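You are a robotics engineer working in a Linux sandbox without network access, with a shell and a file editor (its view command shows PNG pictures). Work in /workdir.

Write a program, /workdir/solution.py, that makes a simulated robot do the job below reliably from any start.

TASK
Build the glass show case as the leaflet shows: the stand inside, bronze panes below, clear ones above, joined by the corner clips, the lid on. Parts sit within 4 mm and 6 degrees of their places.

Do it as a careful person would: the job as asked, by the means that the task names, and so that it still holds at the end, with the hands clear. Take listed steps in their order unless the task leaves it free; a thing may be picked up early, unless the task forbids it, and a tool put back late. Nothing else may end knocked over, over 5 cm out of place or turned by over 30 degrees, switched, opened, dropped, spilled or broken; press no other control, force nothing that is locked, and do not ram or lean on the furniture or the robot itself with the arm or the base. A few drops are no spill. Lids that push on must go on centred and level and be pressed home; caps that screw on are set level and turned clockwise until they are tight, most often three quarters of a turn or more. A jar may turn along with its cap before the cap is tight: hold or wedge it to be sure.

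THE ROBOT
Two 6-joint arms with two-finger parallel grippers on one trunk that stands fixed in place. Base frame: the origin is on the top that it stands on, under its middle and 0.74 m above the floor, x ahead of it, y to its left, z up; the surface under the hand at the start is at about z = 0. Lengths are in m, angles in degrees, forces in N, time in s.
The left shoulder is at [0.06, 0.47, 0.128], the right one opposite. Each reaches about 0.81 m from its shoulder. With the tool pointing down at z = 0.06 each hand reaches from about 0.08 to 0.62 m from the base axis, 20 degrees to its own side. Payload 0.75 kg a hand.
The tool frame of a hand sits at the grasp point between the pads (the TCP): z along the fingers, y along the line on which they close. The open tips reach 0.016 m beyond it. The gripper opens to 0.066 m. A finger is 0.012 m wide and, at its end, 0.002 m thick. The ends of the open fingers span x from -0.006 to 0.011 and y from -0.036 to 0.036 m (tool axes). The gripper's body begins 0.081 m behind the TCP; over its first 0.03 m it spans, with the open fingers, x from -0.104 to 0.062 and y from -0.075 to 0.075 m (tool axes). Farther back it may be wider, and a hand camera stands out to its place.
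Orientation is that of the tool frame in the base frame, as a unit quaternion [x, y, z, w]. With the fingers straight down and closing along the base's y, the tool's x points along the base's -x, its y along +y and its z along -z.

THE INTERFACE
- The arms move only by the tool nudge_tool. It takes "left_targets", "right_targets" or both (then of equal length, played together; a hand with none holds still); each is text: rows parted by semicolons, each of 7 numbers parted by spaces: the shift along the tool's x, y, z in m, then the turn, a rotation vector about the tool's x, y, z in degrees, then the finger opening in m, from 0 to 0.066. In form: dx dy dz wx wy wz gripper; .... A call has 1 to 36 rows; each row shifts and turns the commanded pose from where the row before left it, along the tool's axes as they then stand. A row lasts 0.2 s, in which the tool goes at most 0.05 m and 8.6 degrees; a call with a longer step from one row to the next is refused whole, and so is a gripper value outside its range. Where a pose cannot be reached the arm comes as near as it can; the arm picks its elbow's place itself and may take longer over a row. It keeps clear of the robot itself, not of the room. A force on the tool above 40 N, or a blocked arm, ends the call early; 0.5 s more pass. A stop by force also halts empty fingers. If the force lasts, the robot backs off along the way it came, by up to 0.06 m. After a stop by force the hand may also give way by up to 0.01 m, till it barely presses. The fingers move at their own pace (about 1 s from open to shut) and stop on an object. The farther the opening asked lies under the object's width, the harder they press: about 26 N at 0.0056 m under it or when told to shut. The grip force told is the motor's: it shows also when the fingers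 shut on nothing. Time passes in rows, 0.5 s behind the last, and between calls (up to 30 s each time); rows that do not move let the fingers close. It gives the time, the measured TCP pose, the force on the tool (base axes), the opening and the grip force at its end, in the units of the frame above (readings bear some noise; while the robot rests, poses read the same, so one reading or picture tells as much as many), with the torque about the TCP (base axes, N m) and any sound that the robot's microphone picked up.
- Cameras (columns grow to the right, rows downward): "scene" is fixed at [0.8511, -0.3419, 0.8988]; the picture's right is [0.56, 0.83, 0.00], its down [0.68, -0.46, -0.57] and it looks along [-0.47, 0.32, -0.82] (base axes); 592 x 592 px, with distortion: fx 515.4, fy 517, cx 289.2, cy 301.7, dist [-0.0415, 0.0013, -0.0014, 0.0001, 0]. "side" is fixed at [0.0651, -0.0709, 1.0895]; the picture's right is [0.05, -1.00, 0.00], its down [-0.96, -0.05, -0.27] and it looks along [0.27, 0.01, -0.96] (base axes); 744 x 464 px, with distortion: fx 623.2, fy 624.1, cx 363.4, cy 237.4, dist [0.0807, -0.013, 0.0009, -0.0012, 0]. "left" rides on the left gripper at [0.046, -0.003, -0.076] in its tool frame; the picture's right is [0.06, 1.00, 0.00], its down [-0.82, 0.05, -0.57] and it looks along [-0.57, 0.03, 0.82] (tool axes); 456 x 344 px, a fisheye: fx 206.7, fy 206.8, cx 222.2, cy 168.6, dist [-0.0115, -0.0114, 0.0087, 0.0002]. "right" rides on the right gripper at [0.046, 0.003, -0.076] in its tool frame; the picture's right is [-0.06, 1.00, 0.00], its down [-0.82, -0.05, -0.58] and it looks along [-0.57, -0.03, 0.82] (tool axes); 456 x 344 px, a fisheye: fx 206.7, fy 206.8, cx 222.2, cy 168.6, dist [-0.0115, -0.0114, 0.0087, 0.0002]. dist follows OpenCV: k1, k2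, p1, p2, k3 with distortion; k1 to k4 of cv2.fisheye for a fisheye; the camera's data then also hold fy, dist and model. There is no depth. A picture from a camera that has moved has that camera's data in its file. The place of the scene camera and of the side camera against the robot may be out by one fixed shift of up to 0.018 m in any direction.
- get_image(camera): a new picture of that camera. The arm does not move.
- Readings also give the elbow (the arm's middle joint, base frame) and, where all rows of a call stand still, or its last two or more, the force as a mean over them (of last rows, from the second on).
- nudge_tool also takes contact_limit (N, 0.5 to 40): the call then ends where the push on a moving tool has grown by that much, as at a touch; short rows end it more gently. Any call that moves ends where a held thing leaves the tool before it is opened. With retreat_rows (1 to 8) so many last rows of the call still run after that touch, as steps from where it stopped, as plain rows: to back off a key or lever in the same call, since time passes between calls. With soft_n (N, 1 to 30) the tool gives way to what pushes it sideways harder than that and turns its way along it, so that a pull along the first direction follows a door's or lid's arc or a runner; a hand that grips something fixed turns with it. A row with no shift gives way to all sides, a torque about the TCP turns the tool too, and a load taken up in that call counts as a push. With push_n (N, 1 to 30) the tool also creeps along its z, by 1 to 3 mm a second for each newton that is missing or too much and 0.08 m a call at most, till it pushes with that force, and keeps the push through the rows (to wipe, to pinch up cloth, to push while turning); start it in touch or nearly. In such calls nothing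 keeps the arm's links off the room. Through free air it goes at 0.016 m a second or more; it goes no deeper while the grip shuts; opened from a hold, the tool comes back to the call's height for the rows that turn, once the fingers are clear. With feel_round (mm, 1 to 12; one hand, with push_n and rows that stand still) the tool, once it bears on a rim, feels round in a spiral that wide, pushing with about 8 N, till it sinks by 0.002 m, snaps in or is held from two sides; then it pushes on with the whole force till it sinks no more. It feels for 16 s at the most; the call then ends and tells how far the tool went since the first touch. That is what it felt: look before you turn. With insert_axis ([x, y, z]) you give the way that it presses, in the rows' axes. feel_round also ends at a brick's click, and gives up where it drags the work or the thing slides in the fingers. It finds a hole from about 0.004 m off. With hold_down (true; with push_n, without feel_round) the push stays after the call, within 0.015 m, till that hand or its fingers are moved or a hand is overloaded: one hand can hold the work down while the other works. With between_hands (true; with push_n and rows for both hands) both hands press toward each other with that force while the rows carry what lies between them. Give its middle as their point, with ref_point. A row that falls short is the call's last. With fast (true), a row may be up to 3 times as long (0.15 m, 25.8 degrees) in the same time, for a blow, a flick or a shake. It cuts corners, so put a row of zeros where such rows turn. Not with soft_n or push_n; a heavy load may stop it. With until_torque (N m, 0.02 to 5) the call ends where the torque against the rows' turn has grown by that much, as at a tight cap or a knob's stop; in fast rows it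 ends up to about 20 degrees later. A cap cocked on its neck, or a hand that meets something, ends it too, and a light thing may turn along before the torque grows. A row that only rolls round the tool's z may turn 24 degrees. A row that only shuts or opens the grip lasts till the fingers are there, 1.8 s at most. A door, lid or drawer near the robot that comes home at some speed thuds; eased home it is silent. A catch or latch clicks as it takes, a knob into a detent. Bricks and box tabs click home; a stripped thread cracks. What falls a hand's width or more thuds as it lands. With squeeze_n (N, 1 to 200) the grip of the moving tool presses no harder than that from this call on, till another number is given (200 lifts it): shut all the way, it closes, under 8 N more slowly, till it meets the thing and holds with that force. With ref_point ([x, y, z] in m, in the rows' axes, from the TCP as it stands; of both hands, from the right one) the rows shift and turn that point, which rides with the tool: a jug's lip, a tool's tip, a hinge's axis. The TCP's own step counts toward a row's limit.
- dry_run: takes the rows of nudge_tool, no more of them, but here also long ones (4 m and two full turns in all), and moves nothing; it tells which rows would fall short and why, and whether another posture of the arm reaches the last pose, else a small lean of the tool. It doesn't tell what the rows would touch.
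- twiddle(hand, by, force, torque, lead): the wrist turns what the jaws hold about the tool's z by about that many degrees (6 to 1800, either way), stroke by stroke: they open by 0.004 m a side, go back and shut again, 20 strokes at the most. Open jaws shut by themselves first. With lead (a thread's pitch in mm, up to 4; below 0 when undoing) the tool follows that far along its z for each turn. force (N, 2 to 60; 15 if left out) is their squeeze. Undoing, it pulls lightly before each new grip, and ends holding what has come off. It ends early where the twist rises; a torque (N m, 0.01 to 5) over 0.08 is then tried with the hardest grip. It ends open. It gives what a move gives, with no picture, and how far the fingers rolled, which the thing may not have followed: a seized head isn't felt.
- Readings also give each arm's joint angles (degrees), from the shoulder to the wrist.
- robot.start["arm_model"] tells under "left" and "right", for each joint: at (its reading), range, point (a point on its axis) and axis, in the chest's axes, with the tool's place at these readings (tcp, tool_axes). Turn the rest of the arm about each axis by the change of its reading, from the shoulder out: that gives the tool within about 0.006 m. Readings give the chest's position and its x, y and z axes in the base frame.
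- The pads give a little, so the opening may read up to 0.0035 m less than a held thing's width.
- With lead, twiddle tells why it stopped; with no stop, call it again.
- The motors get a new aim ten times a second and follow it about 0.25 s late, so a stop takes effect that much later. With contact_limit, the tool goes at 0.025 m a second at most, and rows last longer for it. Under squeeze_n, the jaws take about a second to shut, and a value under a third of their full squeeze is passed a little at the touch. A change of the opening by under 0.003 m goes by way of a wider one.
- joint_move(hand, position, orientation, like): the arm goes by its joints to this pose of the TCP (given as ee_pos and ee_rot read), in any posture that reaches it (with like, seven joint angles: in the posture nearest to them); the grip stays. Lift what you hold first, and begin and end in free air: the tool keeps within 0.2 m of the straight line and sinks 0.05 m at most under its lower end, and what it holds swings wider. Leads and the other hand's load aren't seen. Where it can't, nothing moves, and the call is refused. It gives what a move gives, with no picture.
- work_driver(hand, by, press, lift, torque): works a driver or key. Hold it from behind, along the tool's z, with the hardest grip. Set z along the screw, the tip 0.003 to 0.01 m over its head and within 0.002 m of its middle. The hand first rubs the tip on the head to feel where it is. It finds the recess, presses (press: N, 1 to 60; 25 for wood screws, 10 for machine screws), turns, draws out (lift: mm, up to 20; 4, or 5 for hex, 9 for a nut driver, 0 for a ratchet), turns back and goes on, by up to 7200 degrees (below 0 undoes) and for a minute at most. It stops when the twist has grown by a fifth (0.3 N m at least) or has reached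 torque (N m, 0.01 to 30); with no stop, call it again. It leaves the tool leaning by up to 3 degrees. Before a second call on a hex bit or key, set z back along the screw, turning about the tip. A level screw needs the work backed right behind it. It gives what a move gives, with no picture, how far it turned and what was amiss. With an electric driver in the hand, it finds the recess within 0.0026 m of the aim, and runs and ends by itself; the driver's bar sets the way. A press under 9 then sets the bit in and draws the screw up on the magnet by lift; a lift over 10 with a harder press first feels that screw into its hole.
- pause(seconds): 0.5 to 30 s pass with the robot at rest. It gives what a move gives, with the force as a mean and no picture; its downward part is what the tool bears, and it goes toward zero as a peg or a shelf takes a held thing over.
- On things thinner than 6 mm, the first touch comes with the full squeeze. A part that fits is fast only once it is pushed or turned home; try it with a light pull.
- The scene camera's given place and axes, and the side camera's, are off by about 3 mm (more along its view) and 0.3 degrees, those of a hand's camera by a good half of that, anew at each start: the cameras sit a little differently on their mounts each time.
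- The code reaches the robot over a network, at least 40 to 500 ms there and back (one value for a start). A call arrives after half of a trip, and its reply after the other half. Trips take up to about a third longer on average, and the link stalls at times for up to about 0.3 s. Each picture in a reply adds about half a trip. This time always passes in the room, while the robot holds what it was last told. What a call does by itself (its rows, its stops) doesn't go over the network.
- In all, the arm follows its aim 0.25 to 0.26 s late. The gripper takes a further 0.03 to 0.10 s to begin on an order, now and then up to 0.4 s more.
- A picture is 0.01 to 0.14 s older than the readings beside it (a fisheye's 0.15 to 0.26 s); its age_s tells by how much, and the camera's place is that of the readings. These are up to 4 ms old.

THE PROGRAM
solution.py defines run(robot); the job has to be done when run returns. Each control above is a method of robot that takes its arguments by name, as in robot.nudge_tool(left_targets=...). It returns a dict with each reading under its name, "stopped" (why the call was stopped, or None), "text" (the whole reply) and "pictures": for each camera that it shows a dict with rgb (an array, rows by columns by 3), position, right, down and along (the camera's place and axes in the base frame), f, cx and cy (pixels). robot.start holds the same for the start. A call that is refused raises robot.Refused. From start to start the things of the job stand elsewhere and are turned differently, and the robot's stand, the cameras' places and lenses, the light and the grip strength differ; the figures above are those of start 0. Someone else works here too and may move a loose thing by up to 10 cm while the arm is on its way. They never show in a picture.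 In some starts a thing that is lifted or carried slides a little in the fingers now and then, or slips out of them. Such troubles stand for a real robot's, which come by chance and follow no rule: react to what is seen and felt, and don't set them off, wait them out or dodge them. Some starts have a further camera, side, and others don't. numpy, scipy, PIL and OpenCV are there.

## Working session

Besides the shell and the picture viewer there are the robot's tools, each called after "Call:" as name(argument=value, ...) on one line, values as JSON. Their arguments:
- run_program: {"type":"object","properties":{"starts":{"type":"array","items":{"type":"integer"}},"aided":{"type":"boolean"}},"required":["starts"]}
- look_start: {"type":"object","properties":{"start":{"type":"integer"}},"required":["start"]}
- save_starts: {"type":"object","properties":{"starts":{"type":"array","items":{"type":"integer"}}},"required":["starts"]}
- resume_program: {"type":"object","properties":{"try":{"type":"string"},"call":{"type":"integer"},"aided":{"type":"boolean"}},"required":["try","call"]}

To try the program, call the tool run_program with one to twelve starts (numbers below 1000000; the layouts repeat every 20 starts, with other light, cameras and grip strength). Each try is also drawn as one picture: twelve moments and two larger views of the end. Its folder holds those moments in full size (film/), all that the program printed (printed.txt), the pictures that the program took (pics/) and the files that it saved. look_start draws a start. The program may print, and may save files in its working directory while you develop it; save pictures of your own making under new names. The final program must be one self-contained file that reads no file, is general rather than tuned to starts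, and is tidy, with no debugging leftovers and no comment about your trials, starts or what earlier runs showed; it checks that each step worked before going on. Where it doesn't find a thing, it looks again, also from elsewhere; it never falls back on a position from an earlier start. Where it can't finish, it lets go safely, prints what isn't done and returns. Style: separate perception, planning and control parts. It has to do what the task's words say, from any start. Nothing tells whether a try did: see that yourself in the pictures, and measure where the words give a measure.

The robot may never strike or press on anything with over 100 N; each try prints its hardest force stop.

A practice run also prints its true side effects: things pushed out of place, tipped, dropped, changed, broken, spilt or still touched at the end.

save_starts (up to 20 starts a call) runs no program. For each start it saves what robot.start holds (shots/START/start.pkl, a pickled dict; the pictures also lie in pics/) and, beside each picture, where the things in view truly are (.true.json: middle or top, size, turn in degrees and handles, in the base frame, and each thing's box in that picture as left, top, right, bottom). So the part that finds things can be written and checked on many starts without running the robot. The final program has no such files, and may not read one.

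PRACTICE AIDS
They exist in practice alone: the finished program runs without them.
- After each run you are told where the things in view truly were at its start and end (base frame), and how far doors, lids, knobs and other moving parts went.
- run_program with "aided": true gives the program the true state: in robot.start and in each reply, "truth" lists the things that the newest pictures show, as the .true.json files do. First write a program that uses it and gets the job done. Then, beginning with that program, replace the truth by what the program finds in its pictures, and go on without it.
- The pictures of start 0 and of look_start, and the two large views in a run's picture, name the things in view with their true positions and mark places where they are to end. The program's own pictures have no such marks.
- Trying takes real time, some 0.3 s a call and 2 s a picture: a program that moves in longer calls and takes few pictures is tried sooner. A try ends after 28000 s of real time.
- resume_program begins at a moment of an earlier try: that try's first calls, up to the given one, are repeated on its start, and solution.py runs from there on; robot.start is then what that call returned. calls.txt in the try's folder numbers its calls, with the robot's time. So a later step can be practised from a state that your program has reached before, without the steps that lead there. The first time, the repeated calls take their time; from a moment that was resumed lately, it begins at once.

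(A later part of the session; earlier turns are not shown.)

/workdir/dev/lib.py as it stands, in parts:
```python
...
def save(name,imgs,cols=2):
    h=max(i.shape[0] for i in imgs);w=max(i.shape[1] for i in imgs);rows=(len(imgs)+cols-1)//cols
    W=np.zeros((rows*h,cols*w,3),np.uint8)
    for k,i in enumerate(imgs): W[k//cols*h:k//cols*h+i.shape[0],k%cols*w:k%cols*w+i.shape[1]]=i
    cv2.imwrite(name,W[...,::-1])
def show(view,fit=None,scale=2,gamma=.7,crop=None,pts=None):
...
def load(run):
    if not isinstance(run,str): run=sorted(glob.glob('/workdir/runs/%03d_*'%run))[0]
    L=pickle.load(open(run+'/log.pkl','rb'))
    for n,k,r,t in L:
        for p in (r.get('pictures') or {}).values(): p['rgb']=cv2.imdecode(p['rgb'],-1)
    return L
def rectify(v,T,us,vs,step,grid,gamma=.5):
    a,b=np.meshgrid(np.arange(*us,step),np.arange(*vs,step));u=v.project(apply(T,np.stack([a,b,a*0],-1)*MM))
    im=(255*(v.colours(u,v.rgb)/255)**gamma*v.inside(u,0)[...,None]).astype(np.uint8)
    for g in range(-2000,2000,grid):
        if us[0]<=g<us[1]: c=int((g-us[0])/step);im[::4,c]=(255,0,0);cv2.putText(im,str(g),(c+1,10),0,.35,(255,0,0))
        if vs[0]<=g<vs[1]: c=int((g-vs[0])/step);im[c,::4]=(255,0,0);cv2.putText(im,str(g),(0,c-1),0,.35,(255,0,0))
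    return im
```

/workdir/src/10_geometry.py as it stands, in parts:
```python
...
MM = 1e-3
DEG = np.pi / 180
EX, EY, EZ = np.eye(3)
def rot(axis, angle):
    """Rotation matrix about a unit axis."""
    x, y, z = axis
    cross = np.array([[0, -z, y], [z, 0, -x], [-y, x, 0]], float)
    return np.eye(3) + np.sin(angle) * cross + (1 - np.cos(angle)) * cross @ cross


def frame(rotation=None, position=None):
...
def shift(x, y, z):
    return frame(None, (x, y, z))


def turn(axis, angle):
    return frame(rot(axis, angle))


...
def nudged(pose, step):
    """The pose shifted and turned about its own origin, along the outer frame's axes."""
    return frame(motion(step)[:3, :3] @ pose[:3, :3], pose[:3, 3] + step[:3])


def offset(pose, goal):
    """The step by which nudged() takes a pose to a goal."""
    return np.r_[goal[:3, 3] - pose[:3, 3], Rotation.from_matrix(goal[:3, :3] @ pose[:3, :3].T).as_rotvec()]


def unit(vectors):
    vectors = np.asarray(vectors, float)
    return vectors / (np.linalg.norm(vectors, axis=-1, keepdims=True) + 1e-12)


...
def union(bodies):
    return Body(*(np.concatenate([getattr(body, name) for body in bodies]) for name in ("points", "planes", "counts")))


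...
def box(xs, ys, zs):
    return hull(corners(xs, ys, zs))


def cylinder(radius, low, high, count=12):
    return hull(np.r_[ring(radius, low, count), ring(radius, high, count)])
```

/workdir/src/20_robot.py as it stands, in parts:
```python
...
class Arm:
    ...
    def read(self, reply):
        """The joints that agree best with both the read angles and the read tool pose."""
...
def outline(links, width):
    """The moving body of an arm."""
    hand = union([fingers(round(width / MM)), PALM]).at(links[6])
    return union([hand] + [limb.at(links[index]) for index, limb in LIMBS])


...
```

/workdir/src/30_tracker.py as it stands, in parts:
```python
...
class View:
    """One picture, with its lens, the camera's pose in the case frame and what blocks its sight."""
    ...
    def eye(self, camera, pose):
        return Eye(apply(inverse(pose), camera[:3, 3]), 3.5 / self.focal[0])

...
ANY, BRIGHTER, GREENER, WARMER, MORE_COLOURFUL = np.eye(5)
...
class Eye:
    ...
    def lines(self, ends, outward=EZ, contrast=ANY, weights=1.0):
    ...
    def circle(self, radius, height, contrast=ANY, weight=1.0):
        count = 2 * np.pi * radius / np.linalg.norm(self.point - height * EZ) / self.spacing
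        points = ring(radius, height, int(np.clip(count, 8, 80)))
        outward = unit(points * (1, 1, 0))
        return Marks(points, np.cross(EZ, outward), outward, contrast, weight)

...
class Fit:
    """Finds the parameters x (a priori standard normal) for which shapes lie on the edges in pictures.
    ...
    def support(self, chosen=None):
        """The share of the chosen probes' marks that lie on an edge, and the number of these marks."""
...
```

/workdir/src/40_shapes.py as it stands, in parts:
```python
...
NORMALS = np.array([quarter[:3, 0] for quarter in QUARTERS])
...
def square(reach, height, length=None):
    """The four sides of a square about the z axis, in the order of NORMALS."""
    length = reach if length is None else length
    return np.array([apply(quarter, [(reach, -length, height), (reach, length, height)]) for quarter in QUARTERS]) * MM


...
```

View /workdir/v/a.png

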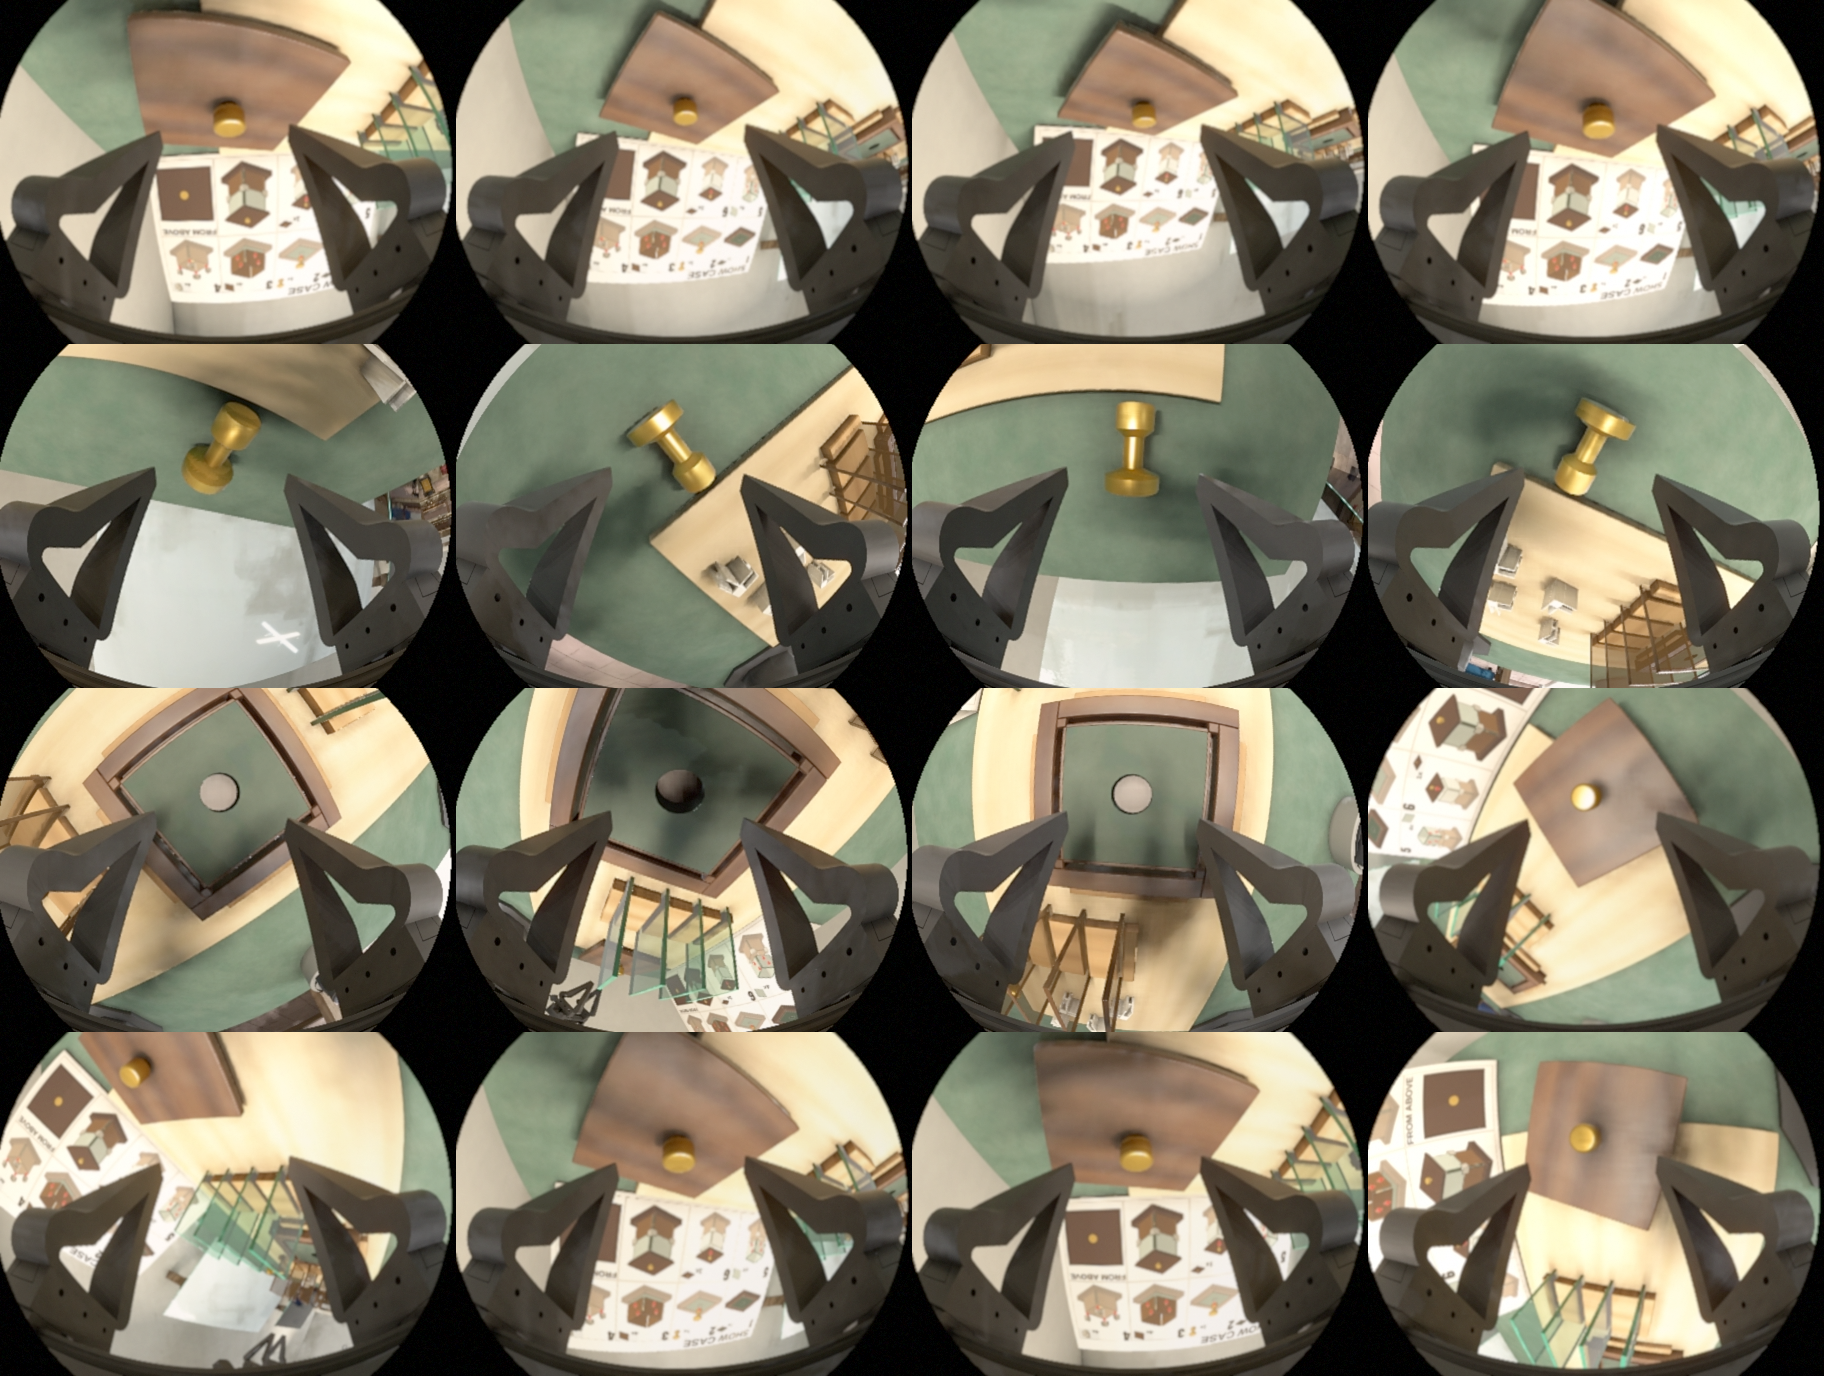

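```bash
cd /workdir; cat > dev/t10.py <<'E'
exec(open('dev/lib.py').read())
V={}
for run in (7,8):
    L=load(run);d=sorted(glob.glob('runs/%03d_*'%run))[0]
    for tag,side,i,pose,links in pickle.load(open(d+'/shots.pkl','rb')):
        v=View(L[i][2]['pictures'][side]);v.pose=pose;V[run,i]=v
pickle.dump(V,open('dev/V.pkl','wb'))
ims=[]
c=np.array([.241,.351,.019])
ax=rot(EZ,-7*DEG)@rot(EY,-7*DEG)@EX
for k in (27,29,25):
    v=V[7,k];n=unit(v.pose[:3,3]-c);n=unit(n-ax*(n@ax));T=frame(np.c_[ax,np.cross(n,ax),n],c)
    ims.append(rectify(v,T,(-45,45),(-32,32),.15,10,.8))
for k in ((7,6),(7,10),(8,17)):
    v=V[k];T=shift(.059,-.406,0)@turn(EZ,-14*DEG)@shift(-.076,0,0)@frame(np.c_[-EY,-EZ,EX])
    ims.append(rectify(v,T,(-90,0),(-60,4),.15,10,.5))
for k in ((7,6),(7,10),(8,17)):
    v=V[k];c=np.array([.059,-.406,0]);n=unit((c-v.pose[:3,3])*(1,1,0));T=frame(np.c_[np.cross(-EZ,n),-EZ,n],c)
    ims.append(rectify(v,T,(-45,45),(-74,-10),.15,10,.8))
save('v/a.png',ims,3)
E
python3 dev/t10.py
```

```text
(no output)
```

View /workdir/v/a.png

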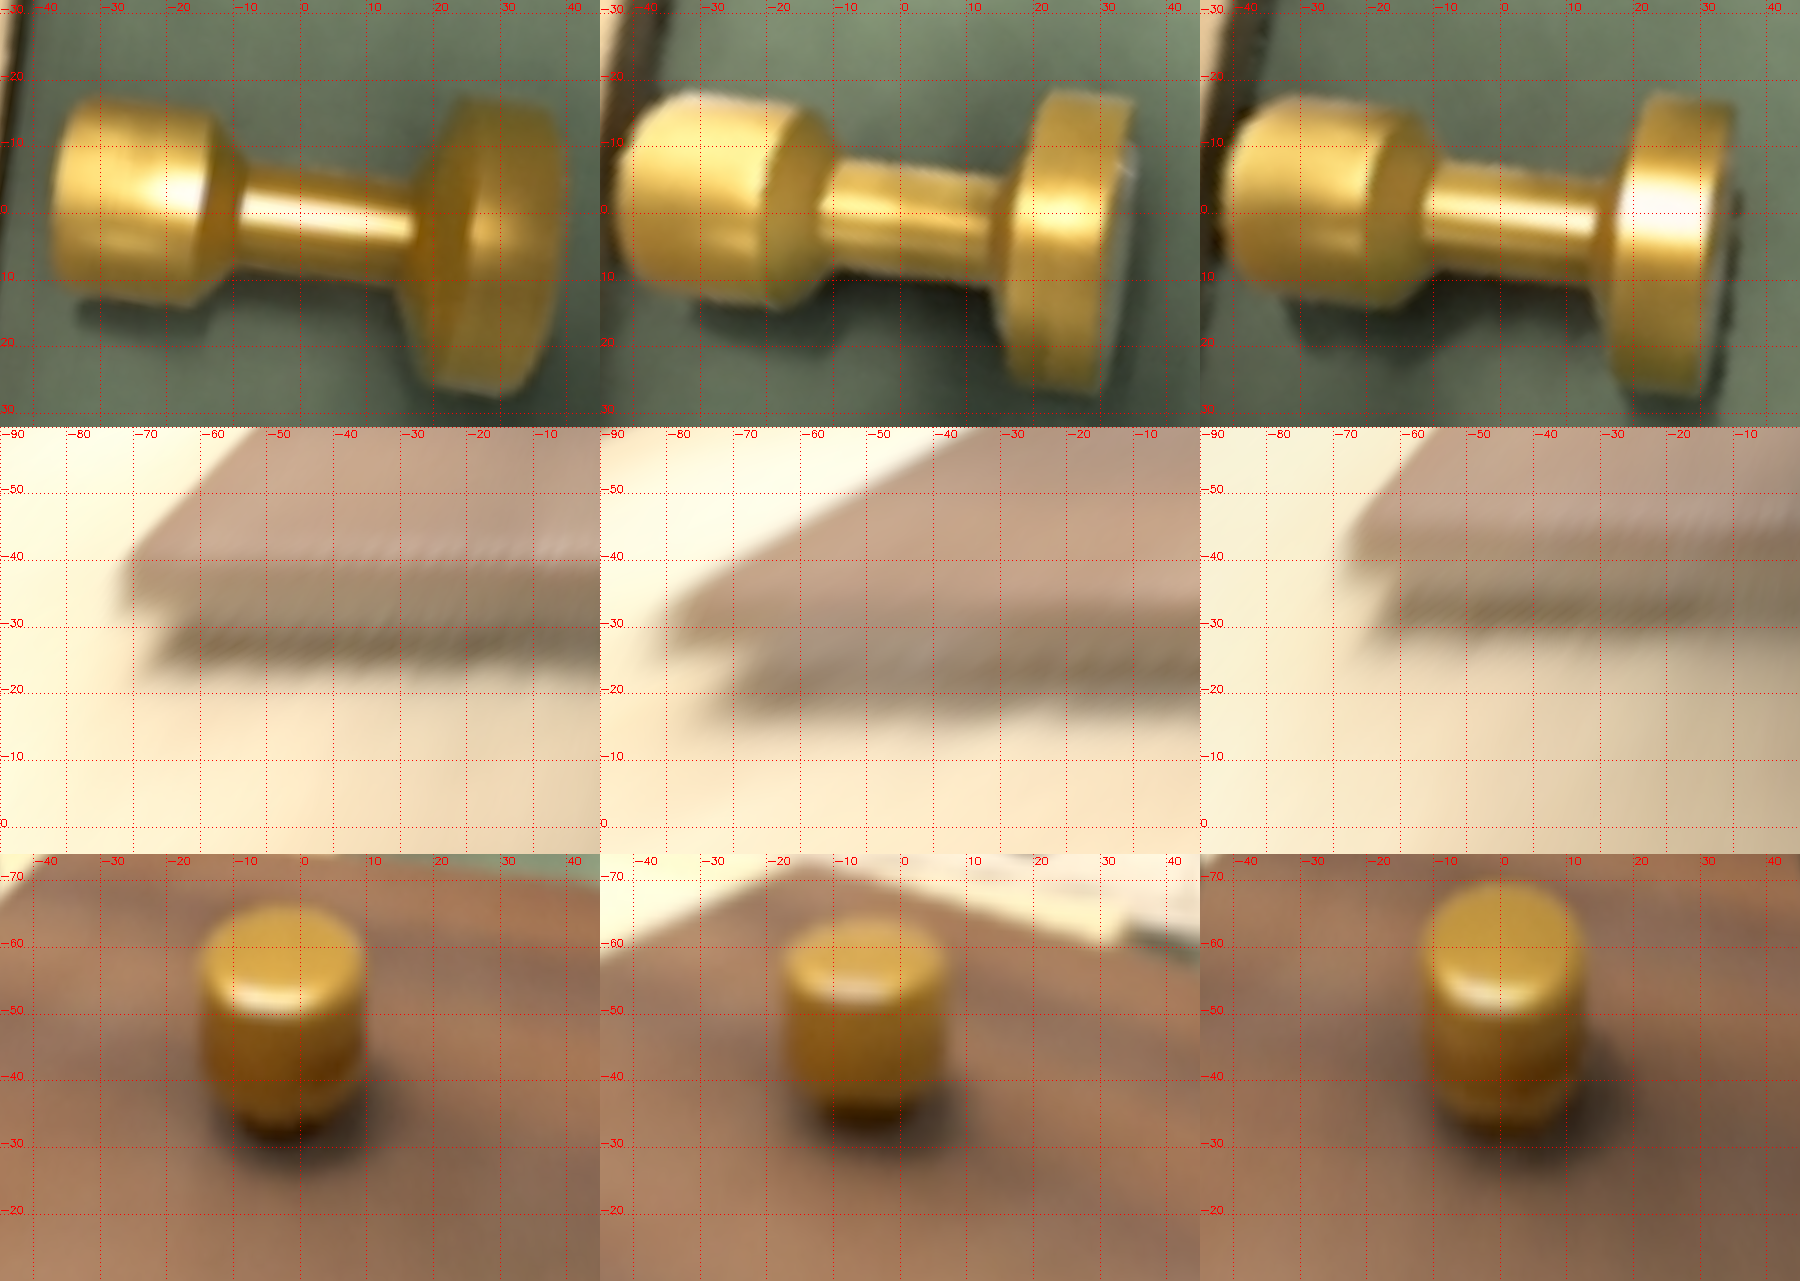

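```bash
cd /workdir; cat > dev/t10.py <<'E'
exec(open('dev/lib.py').read())
V=pickle.load(open('dev/V.pkl','rb'))
ims=[]
for k in (31,33,35):
    ims.append(rectify(V[7,k],shift(0,0,.043),(-25,25),(-25,25),.11,5,.5))
for k,c in ((31,(35,35)),(33,(35,-85)),(35,(-85,35)),(35,(35,35)),(31,(35,-85)),(33,(-85,-85))):
    ims.append(rectify(V[7,k],shift(0,0,.043),(c[0],c[0]+50),(c[1],c[1]+50),.11,5,.5))
save('v/a.png',ims,3)
E
python3 dev/t10.py
```

```text
(no output)
```

View /workdir/v/a.png

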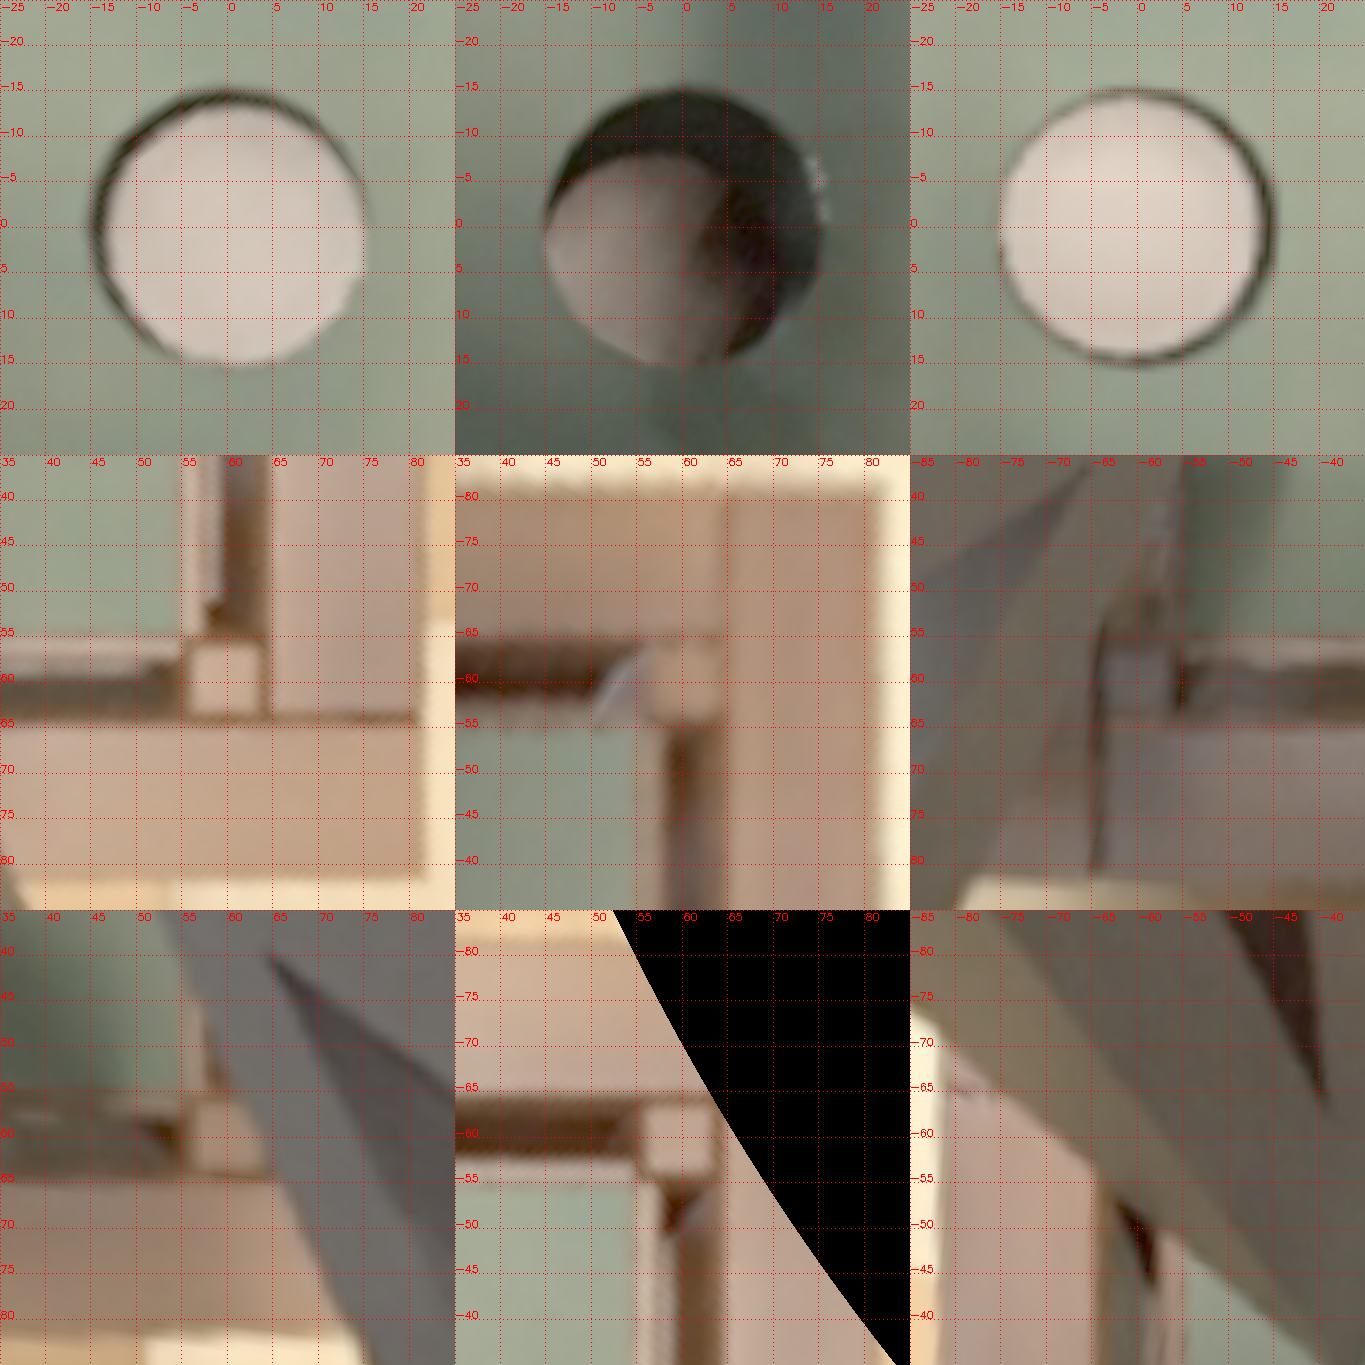

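```bash
cd /workdir; cat dev/t6.py; cat > dev/t10.py <<'E'
exec(open('dev/lib.py').read())
V=pickle.load(open('dev/V.pkl','rb'))
class LidT:
    def __init__(s,h1=17,h0=10,sk=70,R=12,k0=27): s.p=h1,h0,sk,R,k0
    def marks(s,eye):
        h1,h0,sk,R,k0=s.p
        body=union([box((-76,76),(-76,76),(h0,h1)),box((-sk,sk),(-sk,sk),(0,h0))])
        m=eye.outline(eye.lines(np.r_[square(76,h1),square(76,h0),square(sk,0)],contrast=.5*GREENER+.6*BRIGHTER),body)
        near=NORMALS@eye.point>.08
        m+=eye.lines(square(76,h1)[near],NORMALS[near],-BRIGHTER,.3)
        knob=cylinder(R,k0,42,32)
        a=np.arctan2(eye.point[1],eye.point[0]);d=np.arccos(R*MM/np.hypot(*eye.point[:2]))
        gen=np.array([[rot(EZ,a+e*d)@(R,0,z) for z in(k0,42)] for e in(1,-1)])*MM
        c=-WARMER
        return m+eye.outline(eye.circle(R*MM,42*MM,c)+eye.circle(R*MM,k0*MM,c)+eye.lines(gen,contrast=c),knob)
keys=[(7,6),(7,8),(7,10),(7,12),(7,41),(8,15),(8,17),(8,33)]
P=shift(.059,-.406,.015)@turn(EZ,-14*DEG);S=np.r_[[6*MM]*3,[2*DEG]*3]
p0=np.array([17,10,70,12,27.]);ims=[];poses={}
for k in keys:
    v=V[k];f=Fit(lambda x:[(v,v.pose,LidT(),nudged(P,x*S))],6,lambda x:None,(20,6,3),5000);poses[k]=nudged(P,f.x*S)
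def sc(p):
    return sum(Fit(lambda x:[(V[k],V[k].pose,LidT(*p),nudged(poses[k],x*S))],6,lambda x:None,(5,3),0).support()[0] for k in keys)
for it in range(2):
  for j,vals in enumerate([np.arange(14,23,1.),np.arange(7,16,1.),np.arange(66,75,1.),np.arange(11,13.1,.5),np.arange(24,34,1.5)]):
    s=[sc(np.r_[p0[:j],u,p0[j+1:]]) for u in vals];p0[j]=vals[np.argmax(s)];print(j,p0,np.array(s))
for k in keys:
    v=V[k];f=Fit(lambda x:[(v,v.pose,LidT(*p0),nudged(poses[k],x*S))],6,lambda x:None,(6,3),500);print(k,f.support(),offset(P,nudged(poses[k],f.x*S))/np.repeat([MM,DEG],3))
    ims.append(show(v,f,2,crop=(100,0,380,200)))
save('v/a.png',ims,3)
E
python3 dev/t10.py
```

```text
src=open('dev/t5.py').read().split("class Sh")[0];exec(src)
class Sh:
    def __init__(s,p): s.E,s.S=model(p)
    def marks(s,eye):
        ms=[]
        for a,b in s.E:
            n=unit(np.cross(b-a,a-eye))
            for sg in(1,-1): ms.append(line_marks(a,b,n*sg,[.8,0,-1.2],eye))
        m=Marks.join(ms)
        g=np.ones(len(m.points),bool);far=eye+(m.points+m.outward*.15*MM-eye)*3
        for so in s.S: g&=~so.hides(eye,far)
        return m[g]
p0=np.array([5.5,23.5,15.5,4.2,3,5,1])*MM
sh=Sh(p0);ims=[];rect=[]
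for k,p in enumerate(d['pics']):
    v=View(p['p'])
    lg=np.log(v.smooth+8);keep=v.smooth
    v.smooth=(100+200*(lg-lg.mean(-1,keepdims=True))).astype(np.float32)
    P=shift(.347,.368,.0305)@turn(EZ,(16+180)*DEG)@shift(-.009,-.009,0)
    S=np.r_[[5*MM]*3,[3*DEG]*3]
    f=Fit(lambda x:[(v,v.pose,sh,nudged(P,x*S))],6,lambda x:[],(24,6,3),20000)
    P=nudged(P,f.x*S);print(k,f.support(),f.x)
    u=v.project(apply(P,[[.009,.009,0]]))[0]
    v2=View(p['p']);v.rgb=np.clip(v.smooth*2-80,0,255)
    ims.append(show(v,f,4,1,crop=(u[0]-50,u[1]-45,u[0]+50,u[1]+45)))
    eye=apply(inverse(P),v.pose[:3,3])
    for ax in(0,1):
        if unit(eye)[ax]>.4:
            n,z=np.meshgrid(np.arange(-10,10,.1),np.arange(20,-20,-.1));Q=np.stack([n*0+23.5,n,z] if ax==0 else [n,n*0+23.5,z],-1)*MM
            im=v2.colours(v2.project(apply(P,Q)),v2.rgb).astype(np.uint8);im[::50,::2]=(255,0,0);im[::2,::50]=(255,0,0);rect.append(cv2.resize(im,None,fx=1.5,fy=1.5))
save('v/a.png',ims,4);save('v/b.png',rect,len(rect))
0 [18. 10. 70. 12. 27.] [3.72 3.79 3.9  4.02 4.15 4.13 4.02 3.97 3.85]
1 [18.  8. 70. 12. 27.] [4.3  4.31 4.24 4.15 4.05 4.01 3.92 3.92 3.9 ]
2 [18.  8. 71. 12. 27.] [4.31 4.31 4.31 4.31 4.31 4.33 4.29 4.23 4.32]
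3 [18.  8. 71. 12. 27.] [4.19 4.3  4.33 4.23 4.07]
4 [18.   8.  71.  12.  31.5] [4.16 4.29 4.33 4.33 4.4  4.4  4.31]
0 [18.   8.  71.  12.  31.5] [3.71 3.94 4.12 4.31 4.4  4.36 4.36 4.23 4.1 ]
1 [18.   8.  71.  12.  31.5] [4.37 4.4  4.39 4.24 4.21 4.12 4.08 3.98 3.88]
2 [18.   8.  71.  12.  31.5] [4.38 4.38 4.38 4.38 4.38 4.4  4.37 4.29 4.31]
3 [18.   8.  71.  12.  31.5] [4.13 4.28 4.4  4.35 4.21]
4 [18.   8.  71.  12.  31.5] [4.16 4.29 4.33 4.33 4.4  4.4  4.31]
(7, 6) (np.float64(0.5854810845211288), np.float64(222.6)) [ 1.44  2.89 -0.51 -0.27 -0.78 -0.37]
(7, 8) (np.float64(0.5472778509641286), np.float64(182.2)) [-1.68  3.92  0.01 -0.32 -0.16 -0.37]
(7, 10) (np.float64(0.5468008023994967), np.float64(213.0)) [-3.55  4.46  0.74  0.15 -0.38  0.07]
(7, 12) (np.float64(0.48706385817651654), np.float64(225.7)) [0.43 4.18 0.39 0.29 0.07 0.88]
(7, 41) (np.float64(0.49360796015479785), np.float64(184.0)) [-1.   -0.43  2.98  0.15  0.62 -0.26]
(8, 15) (np.float64(0.5310615151094061), np.float64(195.4)) [ 0.77 -0.97  2.82  0.27  0.06  0.08]
(8, 17) (np.float64(0.6233335581295701), np.float64(220.6)) [ 1.12 -0.13  1.66  0.1  -0.64 -0.46]
(8, 33) (np.float64(0.5837054549590717), np.float64(190.0)) [-0.25 -0.21  1.09 -0.6   0.18 -0.17]
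```

View /workdir/v/a.png

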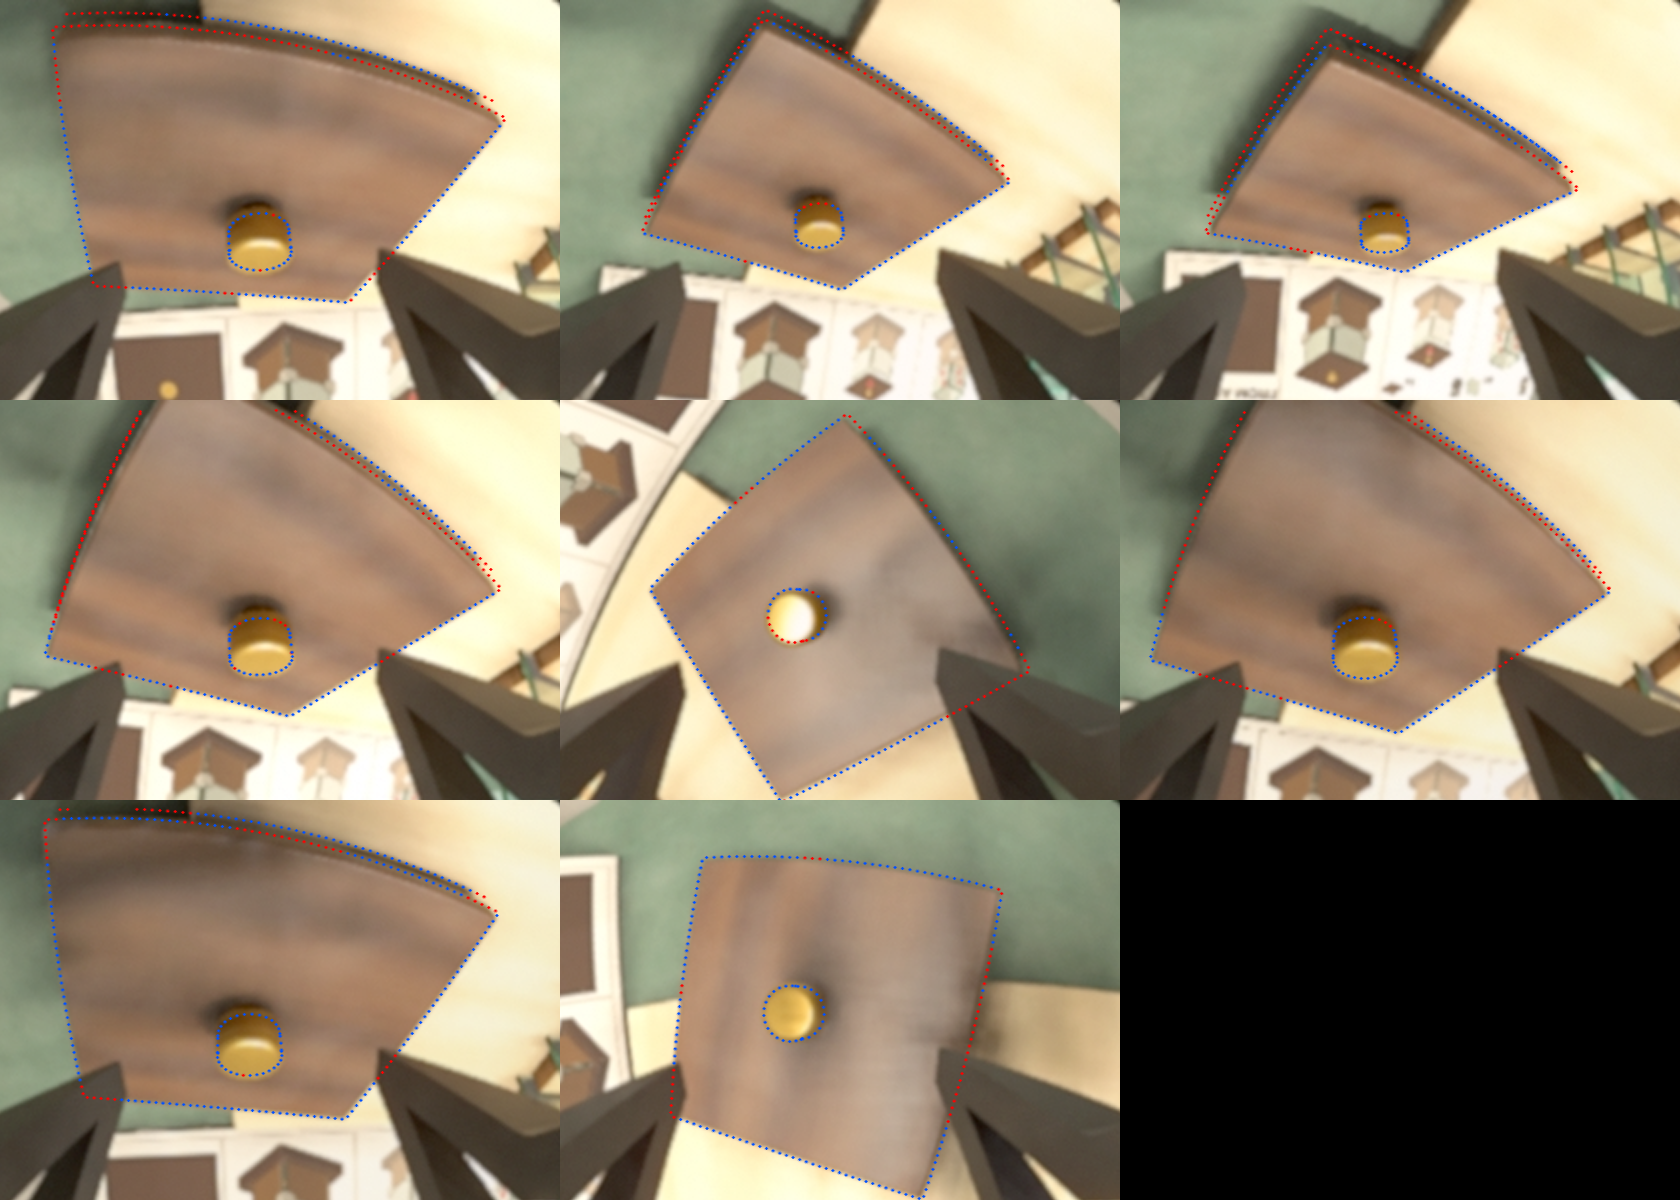

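```bash
cd /workdir; grep -v '^look' runs/008_start0/printed.txt | tail -12; cat > dev/t11.py <<'E'
exec(open('dev/lib.py').read())
d=pickle.load(open('runs/008_start0/servo.pkl','rb'))
for k,it,q,j0,j,aim,h,e in d[:24]: print(k,it,(q-j0)/DEG,(j-q)/DEG,e)
E
python3 dev/t11.py
```

```text
lid 7
stopped stopped in row 18 (right hand): the arm was blocked (upper arm on something outside); the commanded pose is now the measured one
cal 8
hand 2
hand 2
hand 2
lid 18
roll [ 0.    0.2  -0.01  0.61  0.    0.   -0.03  0.12  0.01  0.1   0.02  0.56  0.1 ]
waist [-0.    0.    0.    0.06  0.07  0.01  0.06  0.01  0.11  0.01  0.07  0.03  0.11]
dither [-0.25  0.43 -0.76  0.13  0.41 -0.83  0.28  0.29 -1.05] [0.61 0.58 2.   0.78 0.62 1.87 0.38 0.68 1.55]
jm [-0.47 -0.29  0.   -0.1  -0.45  0.1   0.3  -0.23 -1.26] [0.35 0.64 2.59 0.55 0.61 1.74 0.39 0.43 1.39]
calls 110 real 124 in calls 115
0 0 [-0.36  0.1   0.3  -0.14 -0.4  -2.31] [ 0.08 -0.05  0.32 -0.15 -0.32  0.12] [ 0.02  0.05 -1.47]
0 1 [-0.08  0.05 -0.32  0.15  0.32 -0.12] [ 0.07 -0.08 -0.1  -0.05  0.06  0.48] [0.5  0.58 1.24]
0 2 [-0.08  0.06  1.28  0.15 -0.96 -1.22] [ 0.07  0.01  0.44  0.07 -0.29  0.51] [ 0.7   1.5  -2.38]
1 0 [-0.47 -1.59 -0.1  -0.12  1.5  -0.04] [ 0.03  0.18  0.11 -0.32 -0.05  0.36] [-1.23  0.59 -3.04]
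1 1 [-0.03 -0.18 -0.11  0.32  0.05 -0.36] [-0.01  0.11 -0.12  0.1   0.09  0.42] [ 0.38  0.56 -0.27]
1 2 [ 0.   -0.14  1.3  -0.   -0.99 -1.16] [-0.02  0.06  0.1   0.09 -0.24  0.27] [ 0.27 -0.34 -0.89]
2 0 [ 0.5   0.46 -1.61 -0.23  0.71  0.73] [ 0.14 -0.11 -0.21 -0.33  0.16  0.96] [-0.13  1.09  1.55]
2 1 [-0.14  0.11  0.21  0.33 -0.16 -0.96] [ 0.07  0.05 -0.18 -0.13 -0.07  0.34] [ 0.32 -0.53  0.36]
2 2 [-0.07 -0.06  1.36  0.23 -0.82 -1.07] [ 0.01  0.09 -0.49  0.01  0.18  0.66] [ 0.42 -0.35  1.88]
3 0 [ 0.29 -0.11  0.21 -0.08 -0.13 -0.24] [ 0.17  0.09  0.16 -0.2  -0.11  0.5 ] [ 0.57  1.34 -2.22]
3 1 [-0.17 -0.09 -0.16  0.2   0.11 -0.5 ] [ 0.07  0.02 -0.37  0.08  0.1   0.47] [ 1.27 -0.13  2.03]
3 2 [-0.08 -0.01  1.5   0.03 -0.99 -1.19] [ 0.04  0.04 -0.11  0.09 -0.04  0.38] [0.89 0.1  0.41]
4 0 [-0.25  1.87 -5.6  -0.39  3.13  1.85] [ 0.11  0.05 -0.59 -0.31  0.37  0.85] [-0.12  0.51  2.03]
4 1 [-0.11 -0.05  0.59  0.31 -0.37 -0.85] [-0.    0.19  0.02  0.09 -0.05  0.5 ] [ 0.35  0.67 -1.83]
4 2 [-0.   -0.27  1.27  0.   -0.89 -1.27] [-0.08  0.24 -0.11  0.19  0.08  0.47] [ 0.08  0.56 -1.46]
5 0 [-0.32 -2.6   3.48 -0.05 -0.62 -1.42] [ 0.01  0.37 -0.06  0.08 -0.05  0.3 ] [ 0.44  0.32 -3.11]
5 1 [-0.01 -0.37  0.06 -0.08  0.05 -0.3 ] [ 0.    0.31 -0.04 -0.35  0.22  0.68] [-1.67  1.6  -3.65]
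5 2 [-0.01 -0.31  1.2   0.46 -1.11 -1.41] [-0.01  0.3  -0.41 -0.03  0.23  0.41] [-0.04  0.01 -0.72]
6 0 [ 0.03  0.79 -1.91 -0.08  0.71  0.38] [-0.06  0.2  -0.66 -0.03  0.42  0.96] [-0.45  0.21  1.55]
6 1 [ 0.06 -0.2   0.66  0.03 -0.42 -0.96] [-0.04  0.22 -0.08  0.07  0.11  0.31] [-0.17  0.63 -1.63]
6 2 [ 0.04 -0.23  1.24  0.04 -1.   -1.05] [ 0.04  0.15  0.38  0.05 -0.22  0.17] [ 0.33  1.18 -3.45]
7 0 [-0.12 -0.8  -1.3  -0.18  1.5   0.76] [-0.02  0.53 -0.83 -0.29  0.41  0.67] [-1.09 -0.68 -1.34]
7 1 [ 0.02 -0.53  0.83  0.29 -0.41 -0.67] [-0.02  0.43 -0.24  0.01 -0.01  0.54] [ 0.06 -0.11 -2.87]
7 2 [ 0.01 -0.45  1.42  0.08 -0.89 -1.27] [-0.02  0.4  -0.42 -0.1   0.17  0.38] [-0.41 -0.35 -1.81]
```

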